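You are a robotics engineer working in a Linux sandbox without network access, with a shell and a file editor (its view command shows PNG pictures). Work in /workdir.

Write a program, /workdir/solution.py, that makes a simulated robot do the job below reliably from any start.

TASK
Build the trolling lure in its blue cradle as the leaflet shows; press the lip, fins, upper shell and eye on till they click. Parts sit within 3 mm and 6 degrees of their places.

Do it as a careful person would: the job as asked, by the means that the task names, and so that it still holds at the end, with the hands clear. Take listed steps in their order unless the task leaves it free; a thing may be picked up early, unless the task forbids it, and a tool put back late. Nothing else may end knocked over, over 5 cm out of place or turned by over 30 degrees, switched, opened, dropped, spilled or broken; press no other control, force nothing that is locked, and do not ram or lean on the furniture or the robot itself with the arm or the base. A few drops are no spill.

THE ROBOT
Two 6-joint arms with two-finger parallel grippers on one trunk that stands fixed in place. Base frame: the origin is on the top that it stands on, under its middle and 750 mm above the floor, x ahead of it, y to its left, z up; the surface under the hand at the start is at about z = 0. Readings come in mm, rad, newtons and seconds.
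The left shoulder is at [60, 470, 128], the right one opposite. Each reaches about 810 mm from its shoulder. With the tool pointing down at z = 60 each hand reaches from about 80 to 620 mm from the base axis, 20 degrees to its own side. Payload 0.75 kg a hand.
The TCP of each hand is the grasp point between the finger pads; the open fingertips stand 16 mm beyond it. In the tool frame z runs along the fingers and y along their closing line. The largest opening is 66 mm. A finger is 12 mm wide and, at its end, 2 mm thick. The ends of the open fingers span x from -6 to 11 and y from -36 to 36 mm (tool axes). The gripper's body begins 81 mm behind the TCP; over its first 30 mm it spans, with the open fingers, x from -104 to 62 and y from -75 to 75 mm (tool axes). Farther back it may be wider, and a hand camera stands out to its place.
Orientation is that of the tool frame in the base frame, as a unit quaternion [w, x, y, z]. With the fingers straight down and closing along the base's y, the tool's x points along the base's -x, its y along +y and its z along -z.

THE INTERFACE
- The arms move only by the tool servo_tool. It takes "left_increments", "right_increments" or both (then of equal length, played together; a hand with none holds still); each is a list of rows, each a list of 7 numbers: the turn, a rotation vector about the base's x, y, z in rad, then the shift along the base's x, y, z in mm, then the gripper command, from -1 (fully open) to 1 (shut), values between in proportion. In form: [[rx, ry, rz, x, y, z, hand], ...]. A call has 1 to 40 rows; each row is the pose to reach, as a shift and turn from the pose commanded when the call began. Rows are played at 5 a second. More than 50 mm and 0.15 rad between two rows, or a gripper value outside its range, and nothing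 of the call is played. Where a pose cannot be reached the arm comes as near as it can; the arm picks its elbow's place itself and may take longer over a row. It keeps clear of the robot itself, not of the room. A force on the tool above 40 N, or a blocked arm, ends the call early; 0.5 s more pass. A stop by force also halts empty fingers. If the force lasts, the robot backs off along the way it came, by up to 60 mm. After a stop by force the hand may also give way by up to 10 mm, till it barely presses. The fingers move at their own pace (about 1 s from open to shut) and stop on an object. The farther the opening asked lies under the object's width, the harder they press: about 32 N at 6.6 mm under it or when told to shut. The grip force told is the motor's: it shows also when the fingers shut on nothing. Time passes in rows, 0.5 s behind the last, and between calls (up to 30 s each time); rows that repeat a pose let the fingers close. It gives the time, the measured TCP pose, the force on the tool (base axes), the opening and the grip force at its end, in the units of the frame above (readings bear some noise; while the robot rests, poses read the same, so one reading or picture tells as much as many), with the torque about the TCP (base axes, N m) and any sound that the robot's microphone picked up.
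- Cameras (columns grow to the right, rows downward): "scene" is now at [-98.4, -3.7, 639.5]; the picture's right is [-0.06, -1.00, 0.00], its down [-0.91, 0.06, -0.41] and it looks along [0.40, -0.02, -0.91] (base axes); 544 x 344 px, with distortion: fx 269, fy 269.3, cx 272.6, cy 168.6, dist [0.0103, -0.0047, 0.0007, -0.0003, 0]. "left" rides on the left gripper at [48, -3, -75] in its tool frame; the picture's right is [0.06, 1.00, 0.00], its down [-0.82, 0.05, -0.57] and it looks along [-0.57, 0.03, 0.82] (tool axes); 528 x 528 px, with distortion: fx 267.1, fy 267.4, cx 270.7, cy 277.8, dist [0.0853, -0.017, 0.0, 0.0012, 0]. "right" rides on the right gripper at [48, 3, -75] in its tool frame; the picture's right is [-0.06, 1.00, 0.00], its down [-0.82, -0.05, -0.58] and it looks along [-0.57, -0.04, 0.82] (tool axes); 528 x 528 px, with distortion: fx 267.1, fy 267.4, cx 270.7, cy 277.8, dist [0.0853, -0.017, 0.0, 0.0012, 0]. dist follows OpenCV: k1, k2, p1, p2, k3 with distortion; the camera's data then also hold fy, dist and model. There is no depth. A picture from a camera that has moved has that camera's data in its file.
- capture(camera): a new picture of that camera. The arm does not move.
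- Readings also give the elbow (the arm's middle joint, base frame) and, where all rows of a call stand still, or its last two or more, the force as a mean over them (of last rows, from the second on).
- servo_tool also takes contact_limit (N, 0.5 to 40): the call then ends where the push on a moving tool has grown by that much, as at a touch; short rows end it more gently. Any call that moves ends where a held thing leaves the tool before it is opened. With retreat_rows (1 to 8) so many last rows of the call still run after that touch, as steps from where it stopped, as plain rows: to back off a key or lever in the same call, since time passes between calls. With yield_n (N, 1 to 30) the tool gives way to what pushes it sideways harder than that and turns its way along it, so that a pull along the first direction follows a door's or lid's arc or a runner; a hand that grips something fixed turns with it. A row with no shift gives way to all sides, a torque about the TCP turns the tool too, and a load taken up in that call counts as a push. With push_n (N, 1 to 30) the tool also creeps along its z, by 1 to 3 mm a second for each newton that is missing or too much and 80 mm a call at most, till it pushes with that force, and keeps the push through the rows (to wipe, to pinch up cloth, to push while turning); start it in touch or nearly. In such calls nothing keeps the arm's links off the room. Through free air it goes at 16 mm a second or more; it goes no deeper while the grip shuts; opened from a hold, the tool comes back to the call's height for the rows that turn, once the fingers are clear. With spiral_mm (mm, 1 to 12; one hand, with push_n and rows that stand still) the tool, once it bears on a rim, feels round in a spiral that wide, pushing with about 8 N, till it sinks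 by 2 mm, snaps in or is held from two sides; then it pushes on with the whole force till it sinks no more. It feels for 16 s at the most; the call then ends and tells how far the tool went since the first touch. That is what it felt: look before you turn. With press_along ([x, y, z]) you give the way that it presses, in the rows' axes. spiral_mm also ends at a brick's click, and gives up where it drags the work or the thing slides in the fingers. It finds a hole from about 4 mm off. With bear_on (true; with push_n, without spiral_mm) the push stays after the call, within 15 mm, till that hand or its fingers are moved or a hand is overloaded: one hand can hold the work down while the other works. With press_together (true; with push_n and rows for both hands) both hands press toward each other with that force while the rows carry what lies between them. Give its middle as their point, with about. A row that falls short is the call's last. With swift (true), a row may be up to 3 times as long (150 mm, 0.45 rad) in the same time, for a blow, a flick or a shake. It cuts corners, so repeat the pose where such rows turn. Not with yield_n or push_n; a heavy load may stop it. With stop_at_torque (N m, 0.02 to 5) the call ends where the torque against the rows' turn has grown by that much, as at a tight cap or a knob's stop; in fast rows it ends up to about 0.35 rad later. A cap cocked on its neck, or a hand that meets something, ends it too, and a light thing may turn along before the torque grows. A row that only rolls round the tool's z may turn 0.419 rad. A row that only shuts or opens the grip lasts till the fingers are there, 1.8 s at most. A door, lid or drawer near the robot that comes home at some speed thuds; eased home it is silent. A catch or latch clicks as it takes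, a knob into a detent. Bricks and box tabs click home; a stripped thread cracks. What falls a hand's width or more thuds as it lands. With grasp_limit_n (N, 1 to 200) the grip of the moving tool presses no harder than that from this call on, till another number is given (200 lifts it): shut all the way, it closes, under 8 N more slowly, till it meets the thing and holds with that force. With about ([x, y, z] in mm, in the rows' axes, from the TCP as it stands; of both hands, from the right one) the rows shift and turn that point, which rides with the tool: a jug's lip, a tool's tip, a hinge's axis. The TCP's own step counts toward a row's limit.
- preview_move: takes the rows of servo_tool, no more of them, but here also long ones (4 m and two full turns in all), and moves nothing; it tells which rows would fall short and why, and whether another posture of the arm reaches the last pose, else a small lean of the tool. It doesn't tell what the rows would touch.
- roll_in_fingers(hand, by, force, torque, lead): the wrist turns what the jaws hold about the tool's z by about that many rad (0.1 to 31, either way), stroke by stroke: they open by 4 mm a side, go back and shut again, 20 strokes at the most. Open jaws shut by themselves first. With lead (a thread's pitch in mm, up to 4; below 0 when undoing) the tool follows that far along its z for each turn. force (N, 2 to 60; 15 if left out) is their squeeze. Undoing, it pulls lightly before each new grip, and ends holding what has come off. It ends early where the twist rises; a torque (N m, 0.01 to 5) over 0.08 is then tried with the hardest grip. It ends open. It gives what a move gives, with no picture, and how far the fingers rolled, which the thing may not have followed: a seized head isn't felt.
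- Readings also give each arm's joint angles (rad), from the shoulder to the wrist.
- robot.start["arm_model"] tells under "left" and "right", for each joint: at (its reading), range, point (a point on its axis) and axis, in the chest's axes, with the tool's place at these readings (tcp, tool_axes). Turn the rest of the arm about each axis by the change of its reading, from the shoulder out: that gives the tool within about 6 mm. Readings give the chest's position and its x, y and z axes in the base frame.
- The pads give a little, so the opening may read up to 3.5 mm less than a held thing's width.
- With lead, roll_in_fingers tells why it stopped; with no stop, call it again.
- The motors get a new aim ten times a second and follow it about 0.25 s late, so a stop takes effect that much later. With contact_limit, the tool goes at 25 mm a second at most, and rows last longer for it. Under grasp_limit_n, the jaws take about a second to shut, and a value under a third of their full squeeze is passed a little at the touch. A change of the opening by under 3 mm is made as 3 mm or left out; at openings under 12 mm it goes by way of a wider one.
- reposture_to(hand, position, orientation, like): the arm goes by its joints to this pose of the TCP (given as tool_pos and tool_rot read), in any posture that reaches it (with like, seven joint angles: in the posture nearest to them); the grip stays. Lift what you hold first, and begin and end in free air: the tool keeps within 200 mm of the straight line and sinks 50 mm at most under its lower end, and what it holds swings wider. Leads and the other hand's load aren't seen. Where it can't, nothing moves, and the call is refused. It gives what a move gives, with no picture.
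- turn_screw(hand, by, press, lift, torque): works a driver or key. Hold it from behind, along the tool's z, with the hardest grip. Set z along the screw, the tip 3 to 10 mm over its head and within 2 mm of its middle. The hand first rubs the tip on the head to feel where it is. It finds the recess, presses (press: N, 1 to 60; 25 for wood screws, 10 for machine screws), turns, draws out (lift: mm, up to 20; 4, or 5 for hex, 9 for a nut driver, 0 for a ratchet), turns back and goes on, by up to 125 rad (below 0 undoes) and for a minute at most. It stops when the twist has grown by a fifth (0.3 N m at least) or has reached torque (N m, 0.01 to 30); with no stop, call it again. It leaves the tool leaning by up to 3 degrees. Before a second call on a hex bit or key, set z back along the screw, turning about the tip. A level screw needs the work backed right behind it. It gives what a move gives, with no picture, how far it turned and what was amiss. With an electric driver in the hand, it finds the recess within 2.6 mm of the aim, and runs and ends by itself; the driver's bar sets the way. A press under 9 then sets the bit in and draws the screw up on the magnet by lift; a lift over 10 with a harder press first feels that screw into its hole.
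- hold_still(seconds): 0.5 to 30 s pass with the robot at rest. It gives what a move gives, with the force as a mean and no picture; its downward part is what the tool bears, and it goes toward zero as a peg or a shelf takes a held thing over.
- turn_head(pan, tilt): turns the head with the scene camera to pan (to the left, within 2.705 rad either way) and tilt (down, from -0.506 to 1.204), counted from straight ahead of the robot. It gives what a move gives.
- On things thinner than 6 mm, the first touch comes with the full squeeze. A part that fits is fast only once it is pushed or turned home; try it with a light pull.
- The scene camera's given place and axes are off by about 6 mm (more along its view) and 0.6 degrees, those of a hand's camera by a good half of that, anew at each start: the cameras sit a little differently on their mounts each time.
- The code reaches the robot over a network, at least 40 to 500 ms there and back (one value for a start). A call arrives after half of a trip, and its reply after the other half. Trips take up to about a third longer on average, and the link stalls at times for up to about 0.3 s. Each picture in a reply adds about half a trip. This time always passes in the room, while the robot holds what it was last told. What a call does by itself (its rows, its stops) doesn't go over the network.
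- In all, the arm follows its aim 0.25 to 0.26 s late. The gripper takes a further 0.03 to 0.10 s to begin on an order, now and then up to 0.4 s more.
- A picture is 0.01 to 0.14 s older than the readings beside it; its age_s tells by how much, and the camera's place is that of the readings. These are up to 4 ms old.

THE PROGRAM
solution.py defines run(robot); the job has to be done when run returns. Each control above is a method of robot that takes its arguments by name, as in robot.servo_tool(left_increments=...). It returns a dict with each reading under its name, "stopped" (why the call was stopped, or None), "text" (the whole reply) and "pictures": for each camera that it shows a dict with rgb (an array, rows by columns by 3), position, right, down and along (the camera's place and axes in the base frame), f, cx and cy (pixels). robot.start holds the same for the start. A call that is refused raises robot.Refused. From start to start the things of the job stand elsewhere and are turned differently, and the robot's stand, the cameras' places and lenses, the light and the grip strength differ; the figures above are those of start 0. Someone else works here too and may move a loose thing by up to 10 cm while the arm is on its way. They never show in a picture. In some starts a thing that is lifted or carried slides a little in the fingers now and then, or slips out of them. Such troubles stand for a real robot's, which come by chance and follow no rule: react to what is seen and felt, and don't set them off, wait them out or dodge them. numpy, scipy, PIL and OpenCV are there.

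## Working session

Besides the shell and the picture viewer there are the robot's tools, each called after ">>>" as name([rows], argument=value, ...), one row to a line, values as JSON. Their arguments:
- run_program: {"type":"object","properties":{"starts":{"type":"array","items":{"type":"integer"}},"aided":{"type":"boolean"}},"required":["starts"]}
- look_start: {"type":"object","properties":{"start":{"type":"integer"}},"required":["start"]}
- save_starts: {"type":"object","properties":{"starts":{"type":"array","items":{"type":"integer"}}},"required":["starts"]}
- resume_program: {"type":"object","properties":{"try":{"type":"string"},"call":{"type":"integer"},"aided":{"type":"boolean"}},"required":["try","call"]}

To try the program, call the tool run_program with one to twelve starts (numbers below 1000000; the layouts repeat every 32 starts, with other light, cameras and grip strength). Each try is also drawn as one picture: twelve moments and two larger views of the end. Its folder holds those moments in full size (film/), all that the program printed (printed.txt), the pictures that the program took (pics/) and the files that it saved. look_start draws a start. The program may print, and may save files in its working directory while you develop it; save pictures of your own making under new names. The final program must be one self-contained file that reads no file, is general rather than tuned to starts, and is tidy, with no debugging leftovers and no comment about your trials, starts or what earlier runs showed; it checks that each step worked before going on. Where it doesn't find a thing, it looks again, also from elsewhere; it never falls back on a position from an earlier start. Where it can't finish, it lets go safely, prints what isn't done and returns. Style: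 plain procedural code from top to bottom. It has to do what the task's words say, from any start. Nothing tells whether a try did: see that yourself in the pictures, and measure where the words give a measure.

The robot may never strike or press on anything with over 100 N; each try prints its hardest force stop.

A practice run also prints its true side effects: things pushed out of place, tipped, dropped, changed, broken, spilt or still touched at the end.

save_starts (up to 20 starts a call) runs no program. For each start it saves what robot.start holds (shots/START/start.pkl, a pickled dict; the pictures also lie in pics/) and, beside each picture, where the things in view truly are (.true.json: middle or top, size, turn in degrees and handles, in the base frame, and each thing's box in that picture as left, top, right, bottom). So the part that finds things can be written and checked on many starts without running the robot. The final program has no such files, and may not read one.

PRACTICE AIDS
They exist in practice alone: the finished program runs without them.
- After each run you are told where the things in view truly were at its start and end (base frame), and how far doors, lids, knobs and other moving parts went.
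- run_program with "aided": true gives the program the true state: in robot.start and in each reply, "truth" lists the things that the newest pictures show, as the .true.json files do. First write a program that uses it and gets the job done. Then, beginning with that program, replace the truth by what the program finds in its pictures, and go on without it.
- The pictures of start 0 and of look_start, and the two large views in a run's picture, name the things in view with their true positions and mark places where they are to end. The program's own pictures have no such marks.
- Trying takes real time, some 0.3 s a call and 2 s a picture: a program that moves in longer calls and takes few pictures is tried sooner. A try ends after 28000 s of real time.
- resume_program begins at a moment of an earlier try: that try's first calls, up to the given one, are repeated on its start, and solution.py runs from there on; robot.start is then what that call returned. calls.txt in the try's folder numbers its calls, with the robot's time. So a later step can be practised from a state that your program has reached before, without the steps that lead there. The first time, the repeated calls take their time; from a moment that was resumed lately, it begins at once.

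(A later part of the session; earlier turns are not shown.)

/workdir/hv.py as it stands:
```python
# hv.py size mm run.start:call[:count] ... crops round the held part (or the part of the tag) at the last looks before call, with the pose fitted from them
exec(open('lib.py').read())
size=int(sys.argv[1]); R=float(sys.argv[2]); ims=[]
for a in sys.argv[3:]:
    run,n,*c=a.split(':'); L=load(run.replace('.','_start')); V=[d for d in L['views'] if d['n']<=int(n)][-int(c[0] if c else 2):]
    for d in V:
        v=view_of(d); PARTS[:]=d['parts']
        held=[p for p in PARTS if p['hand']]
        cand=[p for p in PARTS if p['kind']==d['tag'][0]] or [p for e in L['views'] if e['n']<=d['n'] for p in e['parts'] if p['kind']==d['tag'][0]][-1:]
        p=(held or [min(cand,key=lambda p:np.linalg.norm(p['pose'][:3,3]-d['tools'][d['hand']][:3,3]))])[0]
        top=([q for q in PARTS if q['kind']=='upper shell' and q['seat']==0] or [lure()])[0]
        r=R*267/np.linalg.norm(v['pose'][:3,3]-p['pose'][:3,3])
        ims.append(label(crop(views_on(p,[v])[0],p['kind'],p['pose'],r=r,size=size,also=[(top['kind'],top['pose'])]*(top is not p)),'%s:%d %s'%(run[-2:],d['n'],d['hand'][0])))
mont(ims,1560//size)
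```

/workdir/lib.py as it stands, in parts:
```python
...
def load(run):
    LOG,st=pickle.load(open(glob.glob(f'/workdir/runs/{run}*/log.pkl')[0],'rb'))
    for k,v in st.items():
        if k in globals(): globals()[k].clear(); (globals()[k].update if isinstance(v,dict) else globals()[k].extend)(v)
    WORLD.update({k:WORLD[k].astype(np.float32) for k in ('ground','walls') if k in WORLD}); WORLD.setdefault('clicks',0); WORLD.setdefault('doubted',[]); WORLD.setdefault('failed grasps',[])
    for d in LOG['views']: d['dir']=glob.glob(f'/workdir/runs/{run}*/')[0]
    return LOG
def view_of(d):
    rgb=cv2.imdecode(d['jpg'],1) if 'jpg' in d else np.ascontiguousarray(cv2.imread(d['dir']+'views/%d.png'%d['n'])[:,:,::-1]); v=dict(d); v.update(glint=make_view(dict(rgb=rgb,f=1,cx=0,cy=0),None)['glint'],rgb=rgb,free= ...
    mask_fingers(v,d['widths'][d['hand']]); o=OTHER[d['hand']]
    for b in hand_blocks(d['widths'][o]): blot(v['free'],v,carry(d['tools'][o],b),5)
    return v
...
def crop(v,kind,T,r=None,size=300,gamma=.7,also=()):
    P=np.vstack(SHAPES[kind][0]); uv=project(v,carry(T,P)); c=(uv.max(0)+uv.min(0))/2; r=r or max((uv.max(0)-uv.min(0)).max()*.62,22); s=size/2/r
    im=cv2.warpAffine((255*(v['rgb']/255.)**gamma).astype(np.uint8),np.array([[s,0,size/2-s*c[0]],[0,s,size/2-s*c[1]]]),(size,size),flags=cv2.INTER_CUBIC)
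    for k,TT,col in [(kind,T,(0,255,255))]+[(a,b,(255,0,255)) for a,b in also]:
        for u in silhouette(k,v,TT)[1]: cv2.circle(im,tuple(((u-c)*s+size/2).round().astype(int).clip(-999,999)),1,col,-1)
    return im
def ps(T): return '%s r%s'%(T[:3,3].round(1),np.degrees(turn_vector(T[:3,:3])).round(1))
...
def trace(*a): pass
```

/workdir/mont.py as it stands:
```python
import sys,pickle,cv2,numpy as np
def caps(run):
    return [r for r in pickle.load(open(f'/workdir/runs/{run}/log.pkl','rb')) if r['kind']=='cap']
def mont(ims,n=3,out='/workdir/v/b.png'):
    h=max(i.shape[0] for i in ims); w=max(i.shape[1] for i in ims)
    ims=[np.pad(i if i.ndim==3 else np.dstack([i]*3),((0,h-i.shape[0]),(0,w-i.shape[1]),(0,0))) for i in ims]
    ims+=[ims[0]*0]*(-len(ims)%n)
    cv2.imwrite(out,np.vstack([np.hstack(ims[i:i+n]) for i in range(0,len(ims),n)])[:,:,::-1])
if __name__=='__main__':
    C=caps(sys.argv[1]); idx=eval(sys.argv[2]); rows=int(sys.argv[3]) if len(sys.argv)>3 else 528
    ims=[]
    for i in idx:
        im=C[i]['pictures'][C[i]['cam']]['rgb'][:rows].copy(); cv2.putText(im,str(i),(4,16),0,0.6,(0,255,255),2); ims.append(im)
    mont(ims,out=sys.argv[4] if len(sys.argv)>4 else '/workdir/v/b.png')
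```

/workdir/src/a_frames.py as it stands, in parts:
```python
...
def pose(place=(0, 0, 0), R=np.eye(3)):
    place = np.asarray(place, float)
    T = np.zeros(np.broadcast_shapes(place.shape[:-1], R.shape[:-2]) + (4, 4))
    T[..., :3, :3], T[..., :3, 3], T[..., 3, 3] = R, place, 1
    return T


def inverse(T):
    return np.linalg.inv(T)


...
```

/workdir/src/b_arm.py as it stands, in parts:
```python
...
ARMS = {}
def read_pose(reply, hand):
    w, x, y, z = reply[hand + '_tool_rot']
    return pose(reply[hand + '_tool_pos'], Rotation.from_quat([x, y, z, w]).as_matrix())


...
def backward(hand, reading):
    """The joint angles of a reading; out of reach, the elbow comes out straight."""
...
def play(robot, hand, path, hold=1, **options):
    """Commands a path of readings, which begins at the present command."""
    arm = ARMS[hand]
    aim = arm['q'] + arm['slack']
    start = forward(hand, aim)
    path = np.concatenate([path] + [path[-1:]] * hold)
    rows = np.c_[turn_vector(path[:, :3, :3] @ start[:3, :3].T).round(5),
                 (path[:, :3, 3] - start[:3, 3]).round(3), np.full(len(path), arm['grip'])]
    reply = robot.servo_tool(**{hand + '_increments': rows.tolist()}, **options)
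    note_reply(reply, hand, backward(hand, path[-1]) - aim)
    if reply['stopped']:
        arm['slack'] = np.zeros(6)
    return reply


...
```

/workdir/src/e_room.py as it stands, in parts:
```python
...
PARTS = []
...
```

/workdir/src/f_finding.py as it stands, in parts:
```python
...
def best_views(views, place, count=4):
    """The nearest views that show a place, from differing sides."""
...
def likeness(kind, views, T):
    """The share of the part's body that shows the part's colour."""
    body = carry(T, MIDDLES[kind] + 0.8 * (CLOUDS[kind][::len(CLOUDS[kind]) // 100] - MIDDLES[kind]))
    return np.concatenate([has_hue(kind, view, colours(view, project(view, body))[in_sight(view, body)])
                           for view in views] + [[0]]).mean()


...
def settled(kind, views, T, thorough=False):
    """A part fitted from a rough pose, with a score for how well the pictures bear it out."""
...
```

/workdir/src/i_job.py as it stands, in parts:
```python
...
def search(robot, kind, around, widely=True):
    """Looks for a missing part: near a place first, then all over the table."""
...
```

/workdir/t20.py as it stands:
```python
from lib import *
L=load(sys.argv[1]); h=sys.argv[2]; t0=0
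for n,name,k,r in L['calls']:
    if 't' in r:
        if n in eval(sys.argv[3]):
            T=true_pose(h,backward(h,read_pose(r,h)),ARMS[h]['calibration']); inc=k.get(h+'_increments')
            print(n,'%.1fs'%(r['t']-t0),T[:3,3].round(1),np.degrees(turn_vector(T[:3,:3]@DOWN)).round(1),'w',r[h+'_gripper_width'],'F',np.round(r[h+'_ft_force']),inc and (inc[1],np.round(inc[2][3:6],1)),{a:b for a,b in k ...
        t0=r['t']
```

```bash
cd /workdir; python3 hv.py 250 30 023.41:387 023.41:401 023.41:408 023.41:418 023.41:438 023.41:460 023.35:152 023.35:160 023.35:172 023.35:176 023.35:189; python3 t20.py 023_start41 left "range(388,420)" | cut -c1-150
```

```text
388 2.7s [  6.6 222.6  36.7] [  0.6  -0.4 179. ] w 21.5 F [-0. -1.  3.] (6, array([ -1.8,   2.5, -14.8])) 
389 1.4s [  6.4 222.8  30. ] [  0.7  -0.4 179.1] w 21.5 F [0. 1. 3.] (4, array([-1. , -0.2, -7. ])) 
390 1.5s [  5.5 222.9  24.3] [  0.5  -0.3 179.1] w 21.5 F [ 1. -0.  2.] (4, array([-0.6, -0. , -5.4])) 
391 1.4s [  5.6 223.   21.8] [  1.2  -1.  179.1] w 21.5 F [-3.  3.  1.] (4, array([ 4.2, -3.2,  0.9])) 
392 1.3s [  6.7 221.8  22. ] [  1.2  -1.  179.1] w 21.5 F [-2.  3.  2.] (3, array([ 0.6, -0.9, -0.8])) 
393 1.5s [  6.6 221.8  22. ] [  1.2  -1.  179.2] w 21.7 F [ 3. -4.  2.] (4, array([-4.3,  3.3,  1.8])) 
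394 1.3s [  6.2 222.3  22. ] [  1.2  -1.  179.2] w 21.7 F [ 3. -3.  1.] (3, array([-0.4,  0.4,  0.3])) 
395 1.8s [  5.1 221.8  22.1] [  1.2  -0.8 179. ] w 10.3 F [ 4. -5.  1.] (4, array([0., 0., 0.])) {'grasp_limit_n': 200}
396 2.5s [  5.9 221.8  45.9] [  0.6  -0.9 179.1] w 10.3 F [-0.  1. -3.] (9, array([ 4.2, -4.8, 29.5])) 
397 1.6s [  6.4 221.1  76.7] [  0.5  -0.7 179. ] w 10.3 F [ 0. -1. -3.] (4, array([-0.1,  0.8, 31.2])) 
398 4.3s [-61.1  62.8  71. ] [  1.7   1.8 -89.9] w 10.3 F [-0.  4. -1.] (18, array([ -68.3, -164.8,  -11.6])) 
399 1.5s [-62.7  60.   64.9] [ -0.1   1.  -89.8] w 10.3 F [ 1. -3.  1.] (4, array([-0.3, -0. , -1.7])) 
402 3.3s [-61.2  62.1  54.4] [ -0.7  -0.  -89.6] w 10.3 F [ 1. -2.  1.] (7, array([  1. ,   3.6, -16. ])) 
403 1.5s [-61.8  62.6  50. ] [ -0.9  -0.4 -89.7] w 10.3 F [ 0. -0.  2.] (4, array([-2.2,  0.1, -6.5])) 
404 1.4s [-61.6  62.9  47.6] [ -0.6   0.1 -89.5] w 10.3 F [-2.  4. -0.] (4, array([ 3. , -3.2,  1.4])) 
405 1.5s [-61.2  61.8  51.8] [ -0.4   0.6 -89.6] w 10.3 F [-1.  2. -2.] (4, array([ 0.3, -0.8,  6.8])) 
406 1.5s [-61.4  62.8  51. ] [ -0.3   0.6 -89.6] w 10.3 F [ 1. -4.  0.] (4, array([-1.7,  3.6,  0.8])) 
409 2.9s [-61.4  57.5  44.4] [ -0.6  -0.1 -89.7] w 10.3 F [-2. 12. 11.] (7, array([ -0.8, -10.3, -15.8])) 
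410 1.2s [-61.4  57.4  44.4] [ -0.5   0.1 -89.7] w 10.3 F [-2. 12. 10.] (3, array([-0.1, -0.1, -0. ])) 
411 1.3s [-61.4  57.4  44.5] [ -0.5   0.2 -89.6] w 10.3 F [-1. 10.  4.] (3, array([-0.2,  0.1,  3. ])) 
412 1.5s [-61.4  57.4  44.4] [ -0.5   0.2 -89.5] w 10.1 F [ 0. -0. 10.] (4, array([-1.6,  4.1,  0.6])) 
413 1.4s [-61.4  57.3  44.4] [ -0.4   0.2 -89.5] w 10.3 F [-1. 12.  9.] (4, array([ 1.3, -4.6, -1.9])) 
414 1.5s [-61.4  57.3  44.4] [ -0.4   0.2 -89.5] w 10.3 F [0. 2. 6.] (4, array([-1.3,  3.3,  2.6])) 
415 1.4s [-61.4  57.2  44.4] [ -0.4   0.2 -89.5] w 10.3 F [-1.  8.  5.] (4, array([ 1. , -3.5, -2.1])) 
416 1.5s [-61.5  57.4  44.4] [ -0.2   0.2 -89.5] w 10.3 F [2. 0. 8.] (4, array([-1.1,  4.1,  2.3])) 
419 2.5s [-61.5  56.9  44.4] [ -0.2   0.2 -89.5] w 10.3 F [-3. 22. 19.] (5, array([ 0.9, -7.8, -7.9])) 
```

View /workdir/v/b.png

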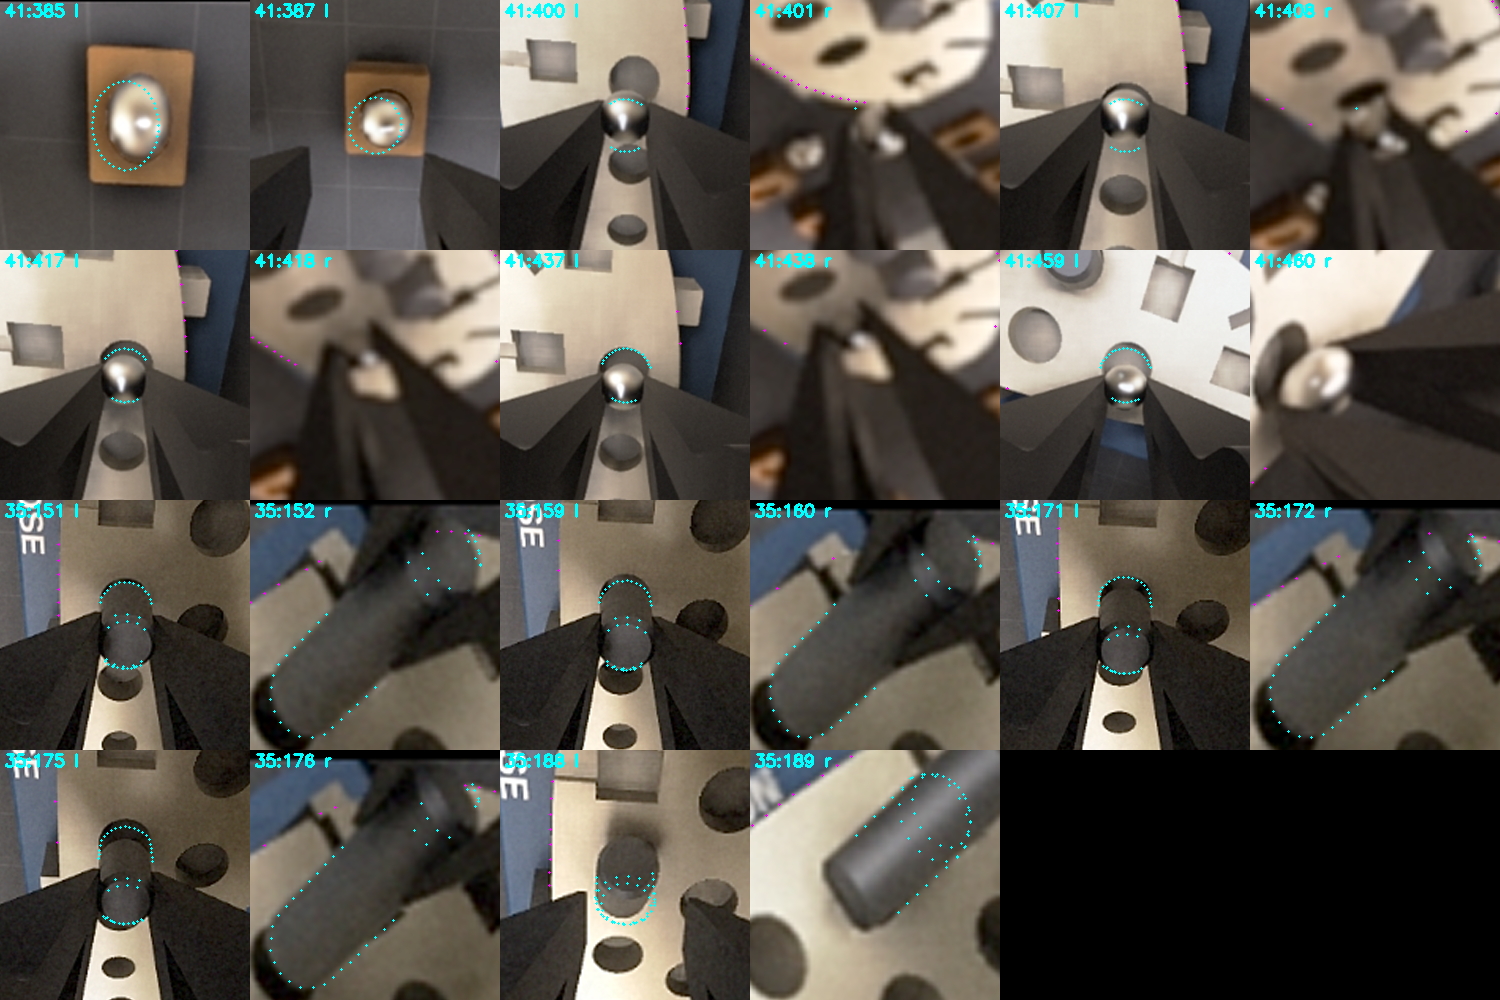

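```bash
cd /workdir; cat > t39.py <<'E'
import glob,re,sys,numpy as np,collections
np.set_printoptions(precision=1,suppress=True,linewidth=190)
D=collections.defaultdict(lambda:[[],[]]); big=[]; W=[]
for f in sorted(glob.glob('/workdir/runs/%s*/trace.txt'%sys.argv[1])):
    name=f.split('/')[-2].split('start')[1]; first=True
    for l in open(f):
        w=l.split(); n=[float(x) for x in re.findall(r'-?\d+\.?\d*(?:e-?\d+)?',l)]
        if w[1]=='=====': kind=' '.join(w[2:-1])
        if w[1]=='lifted': first=True
        if w[1]=='low': first=None
        if w[1]=='watch' and len(n)>3: W.append((n[2],n[1]==0))
        if w[1]=='held' and first is not None:
            D[kind][0 if first else 1].append(n[1:8])
            if (max(abs(n[1]),abs(n[3]))>2.2 or abs(n[5])>7 and kind!='ball'): big.append('%s:%s %s%s x%.1f z%.1f r%d s%.2f'%(name,w[0],kind[:5],'*' if first else '',n[1],n[3],n[5],n[7]))
            first=False
for k,(a,b) in D.items():
    a,b=np.array(a),np.array(b); print('%-11s'%k,len(a),'mean',a.mean(0)[:6],'sd',a.std(0)[:6],'%.2f'%a[:,6].mean(),'| later',len(b),b.std(0)[:6],'%.2f'%b[:,6].mean())
print(' ; '.join(big)); W=np.array(W); print(np.percentile(W[:,0],[10,30,50,70,90]),W[:,1].mean())
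E
python3 t39.py 023
```

```text
lower shell 12 mean [-0.   0.  -0.  -0.2 -0.9 -0.1] sd [0.2 0.1 0.3 0.3 3.2 0.1] 0.80 | later 23 [0.4 0.1 0.4 0.4 3.9 0.3] 0.80
lead        23 mean [ 0.1  0.  -0.2 -0.  -0.   0.1] sd [0.4 0.1 0.5 0.6 0.6 0.3] 0.62 | later 52 [0.5 0.2 0.5 0.7 2.4 0.2] 0.62
brass       24 mean [ 0.2 -0.  -0.4  0.2 -0.5  0. ] sd [0.3 0.2 0.6 0.6 0.8 0.2] 0.51 | later 33 [0.2 0.1 0.4 0.6 0.7 0.1] 0.59
ball        37 mean [-0.3  0.   0.1 -0.   0.6 -0. ] sd [1.8 0.2 1.5 0.1 6.7 0.1] 0.64 | later 61 [1.7 0.2 1.7 0.1 3.7 0.1] 0.65
swivel      36 mean [-0.1 -0.   0.1 -0.   0.1 -0. ] sd [0.3 0.2 0.7 1.1 2.  0.8] 0.54 | later 59 [0.2 0.2 0.3 0.7 0.9 0.5] 0.54
lip         11 mean [-0.3  0.  -0.1 -0.5 -0.4  0. ] sd [0.6 0.3 1.9 1.  2.2 0.5] 0.48 | later 24 [0.4 0.2 1.6 0.7 2.  0.4] 0.51
back fin    12 mean [ 0.3 -0.1 -0.3 -0.3 -0.9  0.8] sd [0.3 0.2 0.7 1.  3.5 0.5] 0.54 | later 13 [0.1 0.1 0.2 0.4 0.7 0.4] 0.56
tail fin    11 mean [-0.   0.1 -0.1  0.8 -1.2  0.1] sd [0.5 0.2 1.2 1.2 2.3 0.9] 0.72 | later 17 [0.2 0.1 0.5 0.6 1.  0.2] 0.74
upper shell 12 mean [ 0.5  0.1 -0.4  0.7 -0.1  0.1] sd [0.4 0.3 0.5 1.  0.6 0.2] 0.60 | later 25 [0.2 0.2 0.4 0.2 0.7 0.1] 0.62
eye         13 mean [-0.1  0.  -0.7 -0.1 -0.1 -0.1] sd [0.6 0.2 0.6 0.7 3.6 0.2] 0.60 | later 18 [0.2 0.1 0.4 0.3 0.9 0.2] 0.64
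belly fin   11 mean [ 0.3 -0.1 -0.3  0.2  0.5  0. ] sd [0.6 0.2 0.6 1.8 1.9 0.7] 0.74 | later 19 [0.2 0.1 0.3 1.  0.8 0.3] 0.75
33:468 ball* x2.6 z0.5 r17 s0.66 ; 34:556 lip* x-0.4 z-5.0 r-5 s0.68 ; 35:160 lead x0.5 z0.3 r8 s0.76 ; 36:595 lip x0.0 z-7.3 r-9 s0.70 ; 37:144 lead x-0.8 z2.2 r11 s0.64 ; 38:300 ball* x-2.3 z0.1 r11 s0.66 ; 38:349 ball* x4.2 z5.0 r-17 s0.57 ; 38:357 ball x-2.8 z-4.8 r0 s0.42 ; 38:655 back * x-0.3 z-0.1 r-11 s0.60 ; 40:339 ball* x-6.1 z4.8 r0 s0.92 ; 40:1005 eye* x-1.6 z0.8 r12 s0.42 ; 41:408 ball x6.2 z-6.6 r-5 s0.69 ; 41:418 ball x3.1 z-3.3 r-11 s0.74 ; 41:581 ball x5.4 z-3.2 r-5 s0.67 ; 41:591 ball x5.1 z-4.5 r-17 s0.75 ; 41:601 ball x-6.7 z-6.7 r5 s0.36 ; 41:907 ball* x2.6 z-0.9 r11 s0.76 ; 41:1068 swive* x-0.1 z1.9 r8 s0.62 ; 43:93 lower* x-0.1 z0.2 r-11 s0.77 ; 43:105 lower x-0.6 z0.8 r-10 s0.78 ; 43:115 lower x-1.1 z1.5 r-11 s0.80 ; 43:126 lower x-1.1 z0.9 r-12 s0.75 ; 45:303 ball* x-4.9 z-4.4 r5 s0.73 ; 45:311 ball x3.4 z4.4 r17 s0.51 ; 45:378 ball* x-3.1 z2.3 r-11 s0.54
[174. 204. 204. 239. 279.] 0.12217194570135746
```

```bash
cd /workdir; python3 - <<'E'
exec(open('lib.py').read())
for r in (34,35,36,37):
    L=load('023_start%d'%r); print([d['n'] for d in L['views'] if d['tag']==('lip',0)])
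E
for s in 34 35 36; do grep -A30 "===== lip 0" runs/023_start$s/trace.txt | grep "held\|miss\|low\|rested\|watch\| at " | head -12| cut -c1-90; done; python3 hv.py 250 45 023.34:556 023.34:566 023.34:580 023.35:656 023.35:668 023.35:682 023.36:581 023.36:595 023.36:620
```

```text
[532, 535, 555, 556, 561, 562, 576, 577, 599, 600, 620, 621]
[628, 630, 633, 635, 637, 639, 655, 656, 666, 667, 681, 682, 708, 709, 733, 734]
[566, 568, 580, 581, 591, 592, 594, 595, 599, 600, 603, 604, 616, 617, 625, 626, 636, 637, 647, 648, 661, 662, 672, 673, 682, 683, 708, 710, 712, 716, 728, 729, 738, 739, 743, 744, 746, 747, 757, 758, 773, 774]
[605, 607, 621, 622, 632, 633, 642, 643, 647, 648, 661, 662, 684, 685, 708, 709, 726, 727]
535 rested [ 0.3 -0.5 12.1] r[-4.8 -2.8 0.9] 0.33 0.51
548 at right [ 0.7 -0.9 -0. ] r[-0.1 0.2 0.4] lean 15 3.00
553 watch left 6056 174 [-0.67 -0.54 -0.51] 0.52
556 held [-0.4 0.1 -5. ] r[ 0.5 -5.6 0.3] 0.68
556 miss [ -0.8 1.8 -13.3] r[7.3 5.7 0.1]
562 held [ 0.4 -0. 0.1] r[-0. 0.1 0.1] 0.66
562 miss [ 0.1 -0.1 0.2] r[0.3 0.3 0.4]
566 low [0.46 0.19 2.99] [ 2.5 -0.3 9.2]
639 rested [ 0.5 -0.5 17.9] r[-4. -0.5 0.2] 0.58 0.74
648 at right [-0.3 -0.1 -0.1] r[ 0.6 -0.9 0.6] lean 13 4.74
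653 watch left 6056 174 [-0.67 -0.54 -0.51] 0.55
656 held [ 0. -0.3 -0.2] r[0.3 0.7 0.6] 0.36
656 miss [-0.1 1.6 -2.4] r[2.9 0.1 0.4]
667 held [-0.1 -0.2 1.3] r[0. 0.4 0.1] 0.37
667 miss [ 0.1 -0.4 1. ] r[-1.1 0.1 0.2]
670 low [-1.4 -0.08 -0.68] [2.1 8.2 0.5]
568 rested [ 0.6 1. 15.6] r[-3.1 0. 0.3] 0.57 0.72
573 at right [-0.2 -0.2 0.8] r[-0.2 0.1 0.3] lean 13 2.93
578 watch left 6056 174 [-0.67 -0.54 -0.51] 0.54
581 held [ 0.1 -0.4 -0.7] r[-0.6 0.9 0.5] 0.48
581 miss [ 0.1 0.7 -10.8] r[1.5 1.6 0.2]
592 held [0.1 0.2 0. ] r[0.3 0.1 0.1] 0.47
592 miss [0.6 0.2 0.6] r[ 0.6 0.3 -0. ]
595 held [ 0. 0.1 -7.3] r[ 0.6 -9. -0.1] 0.70
595 miss [-1.3 1. -7.7] r[ 7.6 5.5 -0.1]
600 held [ 0.2 -0.2 -0.2] r[-0.2 -0.6 -0.1] 0.67
600 miss [0.5 0.4 0. ] r[-0.8 0.6 0. ]
604 held [ 0.1 0.1 -0.1] r[0. 0.2 0.3] 0.65
```

View /workdir/v/b.png

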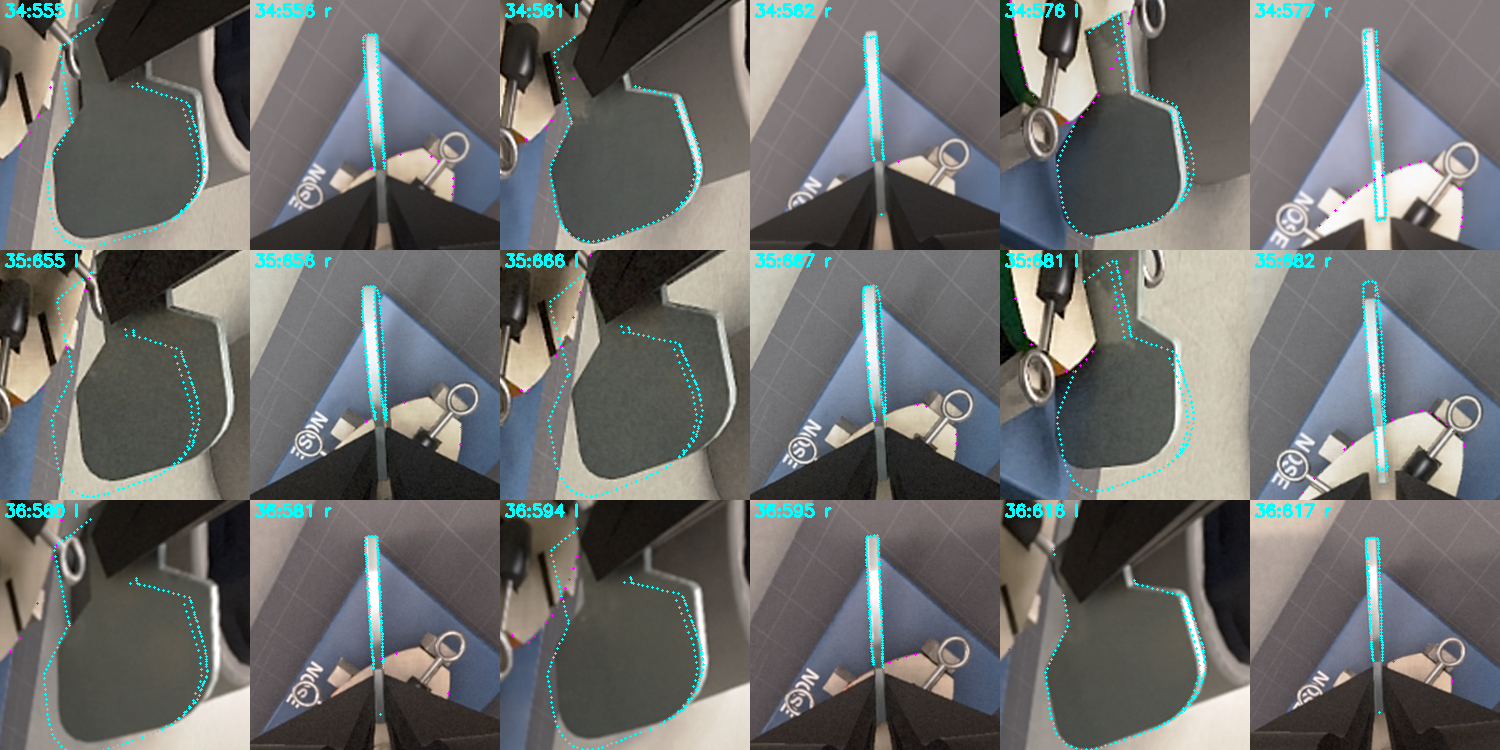

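```bash
cd /workdir; python3 - <<'E'
exec(open('lib.py').read())
L=load('023_start32'); off=L['offset']; last=None
for d in L['views']:
    if d['tag']==('belly fin',0):
        t=[t for t in d['truth'] if t['name']=='belly fin']; p=[p for p in d['parts'] if p['kind']=='belly fin']
        s=(t and (np.round(t[0]['centre']-off),t[0]['yaw'],t[0]['tilt']), p and ps(p[0]['pose']))
        if str(s)!=last: print(d['n'],s)
        last=str(s)
L=load('023_start43'); V=[view_of(d) for d in L['views'] if d['tag']=='survey']
T=pose((87,267,21)); PARTS.clear()
near=best_views(V,T[:3,3],6); f=settled('lead',near[:4],T); print(f['score'],ps(f['pose']),likeness('lead',near[:4],f['pose']))
ims=[crop(v,'lead',f['pose'],size=250,r=30) for v in near]
F=[p for d in L['views'] if d['tag']==('lead',1) for p in d['parts'] if p['kind']=='lead' and p['seat'] is None][0]
near=best_views(V,F['pose'][:3,3],6); ims+=[crop(v,'lead',F['pose'],size=250,r=30) for v in near]
mont(ims,6)
E
python3 t20.py 023_start32 right "range(676,712,3)" | cut -c1-100
```

```text
680 ((array([-166.,  -79.,    4.]), 143.0, 171), '[-151.5  -72.5    6. ] r[-160.3  -79.7  -14.2]')
716 ((array([-166.,  -79.,    4.]), 143.0, 171), [])
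722 ((array([-166.,  -79.,    4.]), 143.0, 171), '[-151.3  -72.6    6.6] r[-158.   -77.3  -17.4]')
753 ((array([  -6., -164.,   14.]), -117.0, 170), [])
757 ((array([  -6., -164.,   14.]), -117.0, 170), '[ -15.  -151.1   16.8] r[ -42.5 -166.8   -9.9]')
788 ((array([ -18., -181.,   24.]), -95.0, 90), [])
794 ((array([ -18., -181.,   24.]), -95.0, 90), '[ -19.2 -192.7   14.7] r[ 125.7  -11.3 -127.1]')
800 ((array([ -18., -181.,   24.]), -95.0, 90), [])
806 ((array([ -18., -181.,   24.]), -95.0, 90), '[ -19.2 -192.7   14.5] r[-127.    12.5  126.5]')
812 ((array([ -18., -181.,   24.]), -95.0, 90), [])
0.3114823799376145 [ 87.2 267.1  21. ] r[ 0.3 -0.  -0.1] 0.9975308641975309
676 2.5s [-91.   64.7 154.5] [-16.5 -11.9 -48.5] w 17.6 F [ 0. -5. -1.] (6, array([ -2.9, -23.5,  59
679 0.7s [-167.7  -26.5  229.5] [-16.7  -4.4 125.7] w 17.6 F [-1.  3.  2.] (21, array([ -19.5,  -95.
682 0.8s [-167.7  -26.6  229.8] [-16.7  -4.4 125.7] w 17.6 F [-1.  3.  2.] (21, array([   6.5,  -60.
685 0.7s [-167.9  -26.5  230. ] [-16.6  -4.6 125.7] w 17.6 F [-0.  4.  1.] (22, array([   1.8,  -67.
688 0.7s [-167.9  -26.7  230.4] [-16.6  -4.6 125.7] w 17.6 F [-0.  3.  0.] (31, array([   4.7,  -63.
691 0.7s [-167.7  -26.9  230.6] [-16.4  -4.6 125.7] w 17.6 F [0. 3. 1.] (40, array([  11.1,  -53.2, 
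694 0.8s [-167.7  -27.   230.9] [-16.4  -4.6 125.7] w 17.6 F [-1.  2.  1.] (40, array([  11.2,  -53.
697 0.8s [-167.8  -27.   231.2] [-16.4  -4.7 125.7] w 17.6 F [-0.  3.  1.] (40, array([  13.7,  -51.
700 0.8s [-167.8  -27.1  231.5] [-16.4  -4.9 125.7] w 17.6 F [-0.  3.  0.] (31, array([   8. ,  -61.
703 0.8s [-167.8  -27.4  231.8] [-16.3  -4.9 125.7] w 17.6 F [-0.  3.  1.] (40, array([  18.3,  -45.
706 0.8s [-167.8  -27.5  232.1] [-16.3  -4.9 125.7] w 17.6 F [-0.  2.  0.] (40, array([  16.8,  -48.
709 0.8s [-167.8  -27.5  232.5] [-16.3  -4.9 125.7] w 17.6 F [0. 2. 1.] (40, array([  16.8,  -48.7, 
```

View /workdir/v/b.png

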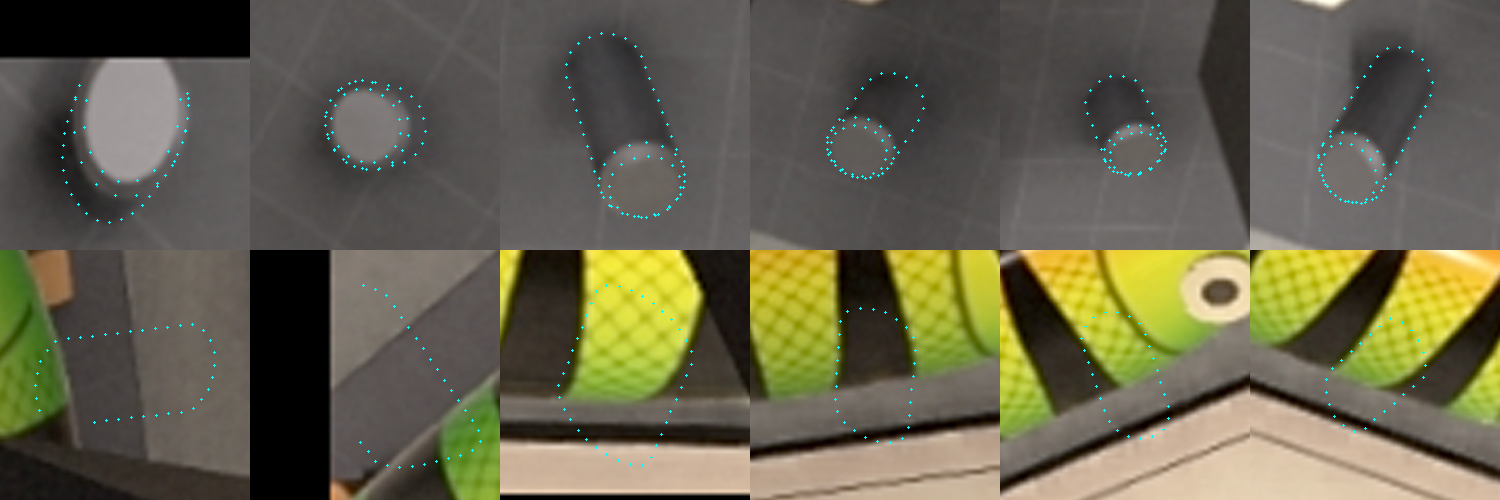

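```bash
cd /workdir; python3 - <<'E'
exec(open('lib.py').read())
L=load('023_start32')
for c in L['calls']:
    if c[0] in (676,677,678,679): print(c[0],c[3]['stopped'],[l for l in c[3]['text'].split('\n') if not l.startswith(('left','right_','chest','head','truth'))][:5])
print(inverse(ARMS['right']['base'])@[-168,-27,230,1])
import collections
for f in sorted(glob.glob('runs/023_start*')):
    L=load(f[5:]); print(f[-2:],[(c[0]) for c in L['calls'] if 'rows' in c[3].get('text','') and 'all' not in c[3]['text'].split('\n')[0]][:0],collections.Counter(re.sub(r'[-\d.]+','',c[3]['text'].split('\n')[0])[:50] for c in L['calls'] if c[1]=='servo_tool' for re in [__import__('re')]).most_common(6)[1:])
E
cat src/c_sight.py | sed -n 1,140p
```

```text
676 None ['t: 1024.6', "right joints allow a turn about the tool's z of: [0.698, -5.236]"]
677 None ['t: 1031.0', "right hand out of reach, approached as far as the arm can: row 29 (row 29: the arm would meet the robot's body; short by 8.0 mm and 0.175 rad)", "right joints allow a turn about the tool's z of: [3.491, 0.0]"]
678 None ['t: 1031.8', "right hand out of reach, approached as far as the arm can: row 1 (row 1: the arm would meet the robot's body; short by 3.0 mm and 0.07 rad)", "right joints allow a turn about the tool's z of: [3.491, 0.0]"]
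679 None ['t: 1032.5', "right hand out of reach, approached as far as the arm can: row 1 (row 1: the arm would meet the robot's body; short by 8.0 mm and 0.07 rad)", "right joints allow a turn about the tool's z of: [3.491, 0.0]"]
[ 34. -67. 230.   1.]
32 [] []
33 [] []
34 [] []
35 [] []
36 [] []
37 [] []
38 [] []
39 [] []
40 [] []
41 [] []
43 [] []
45 [] []


# ---------------------------------------------------------------- the kit's fixed parts

BRIGHT, DARK, LINE, EITHER = 1, -1, 0, 2      # what an edge has on its inner side
MAT_HALF, MAT_TOP = np.array([145.0, 310.0]), 10.0
# Flat tops as x, y, length along x, length along y, height.
PLATE = (-72, 3, 83.5, 245.5, 21.7)
CRADLE = pose((-72, 1.9, 44.2))      # where the lure lies in it
HOLDERS = ([(-105, y, 23, 23, 16) for y in (270, 220)] + [(-53, y, 21, 21, 16) for y in (270, 220)]
           + [(8, y, 18.6, 18.6, 20.8) for y in (270, 220, 170)] + [(22, y, 17, 18, 20.3) for y in (100, 38, -24)]
           + [(28, -120.8, 14, 38, 21.8), (28, -150.8, 14, 14, 24), (28, -231.7, 12, 12, 20)]
           + [(x, y, 16, 16, 22.5) for x, y in ((-24, -260.7), (-75, -197.3), (-105, -262.6))]
           + [(x, y, 12, 12, 18) for x, y in ((-45, -257.6), (-55, -189.8), (-105, -237.7))])
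POSTS = ([(-71, y, 12, 6, 41.5) for y in (111.5, -107.4)]
         + [(-72 + side * out, y, 7, 8, 40) for y, out in ((78, 26.1), (24, 30), (-36, 25.7), (-88, 17.3))
            for side in (-1, 1)])


def kit_edges():
    """Points on the kit's edges: place, outward direction, brighter side (0: a line), warm or cold."""
    rows = []
    tops = ([(top, 1, 1) for top in HOLDERS] + [(top, 1, 0) for top in POSTS]
            + [(PLATE, 1, -1), ((0, 0, *2 * MAT_HALF, MAT_TOP), -1, 0)])
    for (x, y, *size, z), bright, warm in tops:
        for axis in (0, 1):
            length = size[1 - axis]
            for along in np.linspace(-1, 1, int(max(3, min(length / 3, length / 8 + 6)))) * (length / 2 - 1.8):
                for out in (np.eye(3)[axis], -np.eye(3)[axis]):
                    rows.append([*(x, y, z) + out * size[axis] / 2 + along * np.eye(3)[1 - axis], *out, bright, warm])
    for x in np.arange(-135, 140, 20):
        for y in np.arange(-290, 300, 20):
            if abs(x - PLATE[0]) > 50 or abs(y - PLATE[1]) > 135:
                rows += [[x, y + 10, MAT_TOP, 1, 0, 0, 0, 0], [x + 10, y, MAT_TOP, 0, 1, 0, 0, 0]]
    rows = np.array(rows)
    return rows[:, :3], rows[:, 3:6], rows[:, 6], rows[:, 7]


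KIT_POINTS, KIT_OUTWARD, KIT_BRIGHT, KIT_WARM = kit_edges()


# ---------------------------------------------------------------- pictures

def picture_pose(picture):
    u, _, v = np.linalg.svd(np.array([picture['right'], picture['down'], picture['along']], float).T)
    return pose(picture['position'], u @ v)


def make_view(picture, T):
    rgb = np.asarray(picture['rgb'])
    white = cv2.GaussianBlur(np.log(rgb.min(2) + np.float32(12)), (0, 0), 0.8)
    glint = cv2.morphologyEx(white, cv2.MORPH_TOPHAT, np.ones((11, 11)))
    return {'rgb': rgb, 'glint': np.clip(400 * (glint - 0.2), 0, 255).astype(np.uint8), 'pose': T, 'free': np.ones(rgb.shape[:2], np.uint8),
            'smooth': cv2.GaussianBlur(rgb.astype(np.uint16) * 64, (0, 0), 0.7),
            'focal': np.array([picture['f'], picture.get('fy', picture['f'])]),
            'centre': np.array([picture['cx'], picture['cy']]),
            'dist': np.array(picture.get('dist', [0.0] * 5), float)}


def project(view, points, T=None):
    seen = carry(inverse(view['pose'] if T is None else T), points)
    x, y = (seen[..., k] / np.maximum(seen[..., 2], 1.0) for k in (0, 1))
    r2 = np.minimum(x * x + y * y, 3.0)
    k1, k2, p1, p2, k3 = view['dist']
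    radial = 1 + r2 * (k1 + r2 * (k2 + r2 * k3))
    return np.stack([x * radial + 2 * p1 * x * y + p2 * (r2 + 2 * x * x),
                     y * radial + 2 * p2 * x * y + p1 * (r2 + 2 * y * y)], -1) * view['focal'] + view['centre']


def rays(view, pixels):
    flat = (np.asarray(pixels, float).reshape(-1, 1, 2) - view['centre']) / view['focal']
    flat = cv2.undistortPoints(flat, np.eye(3), view['dist']).reshape(-1, 2)
    return unit(np.c_[flat, np.ones(len(flat))]) @ view['pose'][:3, :3].T


def on_level(view, pixels, height):
    eye, along = view['pose'][:3, 3], rays(view, pixels)
    return eye + along * ((height - eye[2]) / np.minimum(along[:, 2], -1e-3))[:, None]


def sample(image, pixels, smooth=True):
    """The image at these pixels, and zero outside it."""
    flat = pixels.astype(np.float32).reshape(-1, 2)
    grid = np.resize(flat, (len(flat) // 1024 + 1, 1024, 2))
    values = cv2.remap(image, grid, None, cv2.INTER_LINEAR if smooth else cv2.INTER_NEAREST)
    return values.reshape(-1, *image.shape[2:])[:len(flat)].reshape(pixels.shape[:-1] + image.shape[2:])


def blot(mask, view, points, grow):
    """Clears the mask where the hull of these points shows."""
    points = points[carry(inverse(view['pose']), points)[:, 2] > 0]
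    if len(points) > 2:
        hull = cv2.convexHull(np.clip(project(view, points), -3000, 3000).round().astype(np.int32))
        cv2.fillConvexPoly(mask, hull, 0)
        cv2.polylines(mask, [hull], True, 0, grow)


def without(view, parts, grow=3):
    """The view, less what these parts cover."""
    free = view['free'].copy()
    for part in parts:
        for piece in SHAPES[part['kind']][0]:
            blot(free, view, carry(part['pose'], piece), grow)
    return dict(view, free=free)


def image_normals(view, points, along, outward):
    """Where edge points show, and the direction across the edge in the picture, pointing outward."""
    at, ahead, out = (project(view, points + step) for step in (0, 0.2 * along, 0.2 * outward))
    normal = unit((ahead - at)[:, ::-1] * [1, -1])
    return at, normal * np.where((normal * (out - at)).sum(1) < 0, -1, 1)[:, None]


def colours(view, pixels):
    return sample(view['smooth'], pixels) / np.float32(64)


def contrast(inside, outside, bright, tint):
    """How well the colours on two sides suit a kind of edge. Without a tint the strongest channel counts."""
    step = inside.max(-1) - outside.max(-1) if tint is None else (inside - outside) @ np.float32(tint)
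    return np.where(bright == EITHER, np.sqrt(np.square(inside - outside).mean(-1)), step * bright)


def find_edges(view, at, normal, bright, reach, tint=None):
    """The nearest strong edges or lines across the given pixels, and how much each counts."""
    steps = np.arange(-reach - 2.5, reach + 2.51, 0.5)
    aside = normal[:, ::-1] * [1, -1] * np.where(bright == LINE, 4.0, 1.0)[:, None]
    profile = sum(colours(view, (at + k * aside)[:, None] + steps[:, None] * normal[:, None])
                  for k in (-1, -0.5, 0, 0.5, 1)) / 5
    profile *= 60 / (profile.mean((1, 2), keepdims=True) + 12)
    value = profile.max(-1)
    strength = np.where(bright[:, None] == LINE, value[:, 4:-4] - (value[:, :-8] + value[:, 8:]) / 2,
                        contrast(profile[:, 2:-6], profile[:, 6:-2], bright[:, None], tint))
    before, here, after = strength[:, :-2], strength[:, 1:-1], strength[:, 2:]
    score = np.where((here >= before) & (here >= after), here, 0) * np.exp(-(steps[5:-5] / reach) ** 2)
    best = np.arange(len(at)), score.argmax(1)
    before, here, after = before[best], here[best], after[best]
    offset = steps[5:-5][best[1]] + np.clip((before - after) / np.minimum(before - 2 * here + after, -1e-6) / 4, -.5, .5)
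    weight = np.where(bright == LINE, np.clip((here - 1) / 6, 0, 0.5) * (here < 25), np.clip((here - 4) / 15, 0, 1))
    return at + normal * offset[:, None], weight * (score[best] > 0)
```

```bash
cd /workdir; cat > t40.py <<'E'
exec(open('lib.py').read())
import re
for f in sorted(glob.glob('runs/%s_start*'%sys.argv[1])):
    L=load(f[5:]); prev=-9
    for c in L['calls']:
        m=re.search(r'(\w+) hand out of reach.*?\(row \d+: (.*?);',c[3].get('text',''))
        if m:
            h=m.group(1); T=read_pose(c[3],h)
            if c[0]-prev>3: print(f[-2:],c[0],h,m.group(2),T[:3,3].round(),'x',T[:3,0].round(2),'z',T[:3,2].round(2),backward(h,T).round(2))
            prev=c[0]
E
python3 t40.py 023; python3 t40.py 021; sed -n 140,283p src/c_sight.py | grep -n "^def \|^[A-Z]" 
```

```text
32 677 right the arm would meet the robot's body [ 38. -66. 243.] x [ 0.55 -0.82  0.16] z [ 0.24 -0.02 -0.97] [ 1.74  0.39  1.09 -0.24  1.72 -0.46]
33 309 left the arm would meet the robot's body [107. 350.  77.] x [-0.62  0.6   0.51] z [-0.06  0.61 -0.79] [-1.33  0.08  2.21  0.09  1.5  -0.49]
33 915 left the arm would meet the robot's body [188. 384.  84.] x [-0.08  0.98  0.2 ] z [-0.1   0.19 -0.98] [-0.7  -0.22  2.31  0.09  1.26  0.75]
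34 823 left the arm would meet the robot's body [64. 38. 96.] x [ 0.45 -0.87  0.22] z [-0.   -0.25 -0.97] [-1.56  0.37  1.63 -0.01  0.9   2.69]
34 941 left the arm would meet the robot's body [121. 347.  74.] x [-0.53  0.71  0.46] z [-0.41  0.27 -0.87] [-0.89 -0.03  2.27 -0.15  1.4   0.07]
34 950 left the arm would meet the robot's body [64. 40. 97.] x [ 0.46 -0.86  0.21] z [ 0.   -0.24 -0.97] [-1.56  0.36  1.63  0.    0.9   2.67]
36 821 right the arm would meet the robot's body [ 245. -370.   49.] x [-0.23  0.82  0.52] z [ 0.11  0.56 -0.82] [-0.07 -0.14  2.53  0.83  0.86  0.72]
40 335 left the arm is stretched [264. -58.  97.] x [-1.    0.03  0.05] z [-0.05  0.06 -1.  ] [-1.19  1.25  0.09 -0.03  1.88 -1.17]
41 294 left the arm would meet the robot's body [218. 387.  22.] x [-0.09 -0.95  0.31] z [-0.02 -0.31 -0.95] [-0.12 -0.13  2.52 -0.46  0.79 -1.27]
41 324 left the arm would meet the robot's body [215. 378.  23.] x [ 0.04  0.95 -0.31] z [ 0.   -0.31 -0.95] [-0.2  -0.16  2.54 -0.45  0.75  1.75]
43 825 left the arm would meet the robot's body [160.   5. 106.] x [0.74 0.57 0.35] z [ 0.6  -0.33 -0.73] [-1.62  0.47  1.62  0.91  0.89  0.46]
43 860 left the arm would meet the robot's body [160.   4. 108.] x [0.74 0.57 0.35] z [ 0.6  -0.34 -0.73] [-1.62  0.47  1.62  0.91  0.89  0.45]
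33 178 left the arm would meet the robot's body [187. 387.  83.] x [-0.11  0.97  0.21] z [-0.11  0.2  -0.97] [-0.69 -0.23  2.31  0.09  1.27  0.72]
34 107 left the arm would meet the robot's body [ 69. -20.  94.] x [ 0.3   0.95 -0.01] z [-0.   -0.01 -1.  ] [-1.55  0.7   1.11 -0.    1.33  0.33]
34 142 left the arm would meet the robot's body [120. 348.  72.] x [-0.52  0.71  0.47] z [-0.42  0.26 -0.87] [-0.88 -0.03  2.27 -0.16  1.39  0.07]
34 150 left the arm would meet the robot's body [66. 42. 76.] x [ 0.46 -0.86  0.21] z [ 0.   -0.24 -0.97] [-1.56  0.39  1.67 -0.    0.84  2.68]
36 181 left the arm would meet the robot's body [ 83. -95. 103.] x [-0.49  0.84 -0.23] z [ 0.43  0.   -0.9 ] [-1.68  1.08  0.46  0.44  1.65 -0.66]
36 279 right the arm would meet the robot's body [150. -25.  59.] x [0.96 0.01 0.29] z [ 0.28  0.07 -0.96] [ 1.49  0.57  1.47 -0.33  1.03 -1.51]
38 202 right the arm would meet the robot's body [ 185. -384.   87.] x [-0.14 -0.97  0.2 ] z [-0.11 -0.18 -0.98] [ 0.7  -0.24  2.31 -0.07  1.28 -0.69]
41 104 left the arm would meet the robot's body [73. 25. 93.] x [ 0.06  1.   -0.01] z [ 0.04 -0.01 -1.  ] [-1.56  0.55  1.35  0.05  1.23  0.05]
41 143 left the arm would meet the robot's body [188. 389.  86.] x [-0.11  0.96  0.25] z [-0.07  0.25 -0.97] [-0.75 -0.22  2.31  0.14  1.28  0.65]
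41 268 left the arm would meet the robot's body [190. 387.  86.] x [-0.09  0.96  0.26] z [-0.06  0.25 -0.97] [-0.75 -0.22  2.3   0.15  1.28  0.66]
4:def fit_camera(view, edges, expected, doubt, reaches):
25:def rough_camera_poses(view, count=6):
43:def loosened(certainty):
49:def look(robot, hand):
78:def mask_fingers(view, width):
86:FINGER_BLOCKS = [np.vstack([box((-5.3, 5.5), (0, 1), 0), box((-24, 16.5), (5, 24), -53)]),
88:BODY_BLOCKS = [box((-35, 30), (-75, 75), (-97, -130)), box((-108, -35), (-52, 52), (-97, -135)),
92:def hand_blocks(width, finger=FINGER_BLOCKS):
96:def finger_edges(width):
110:def measure_fingers(view, hand):
126:def find_mat(picture):
```

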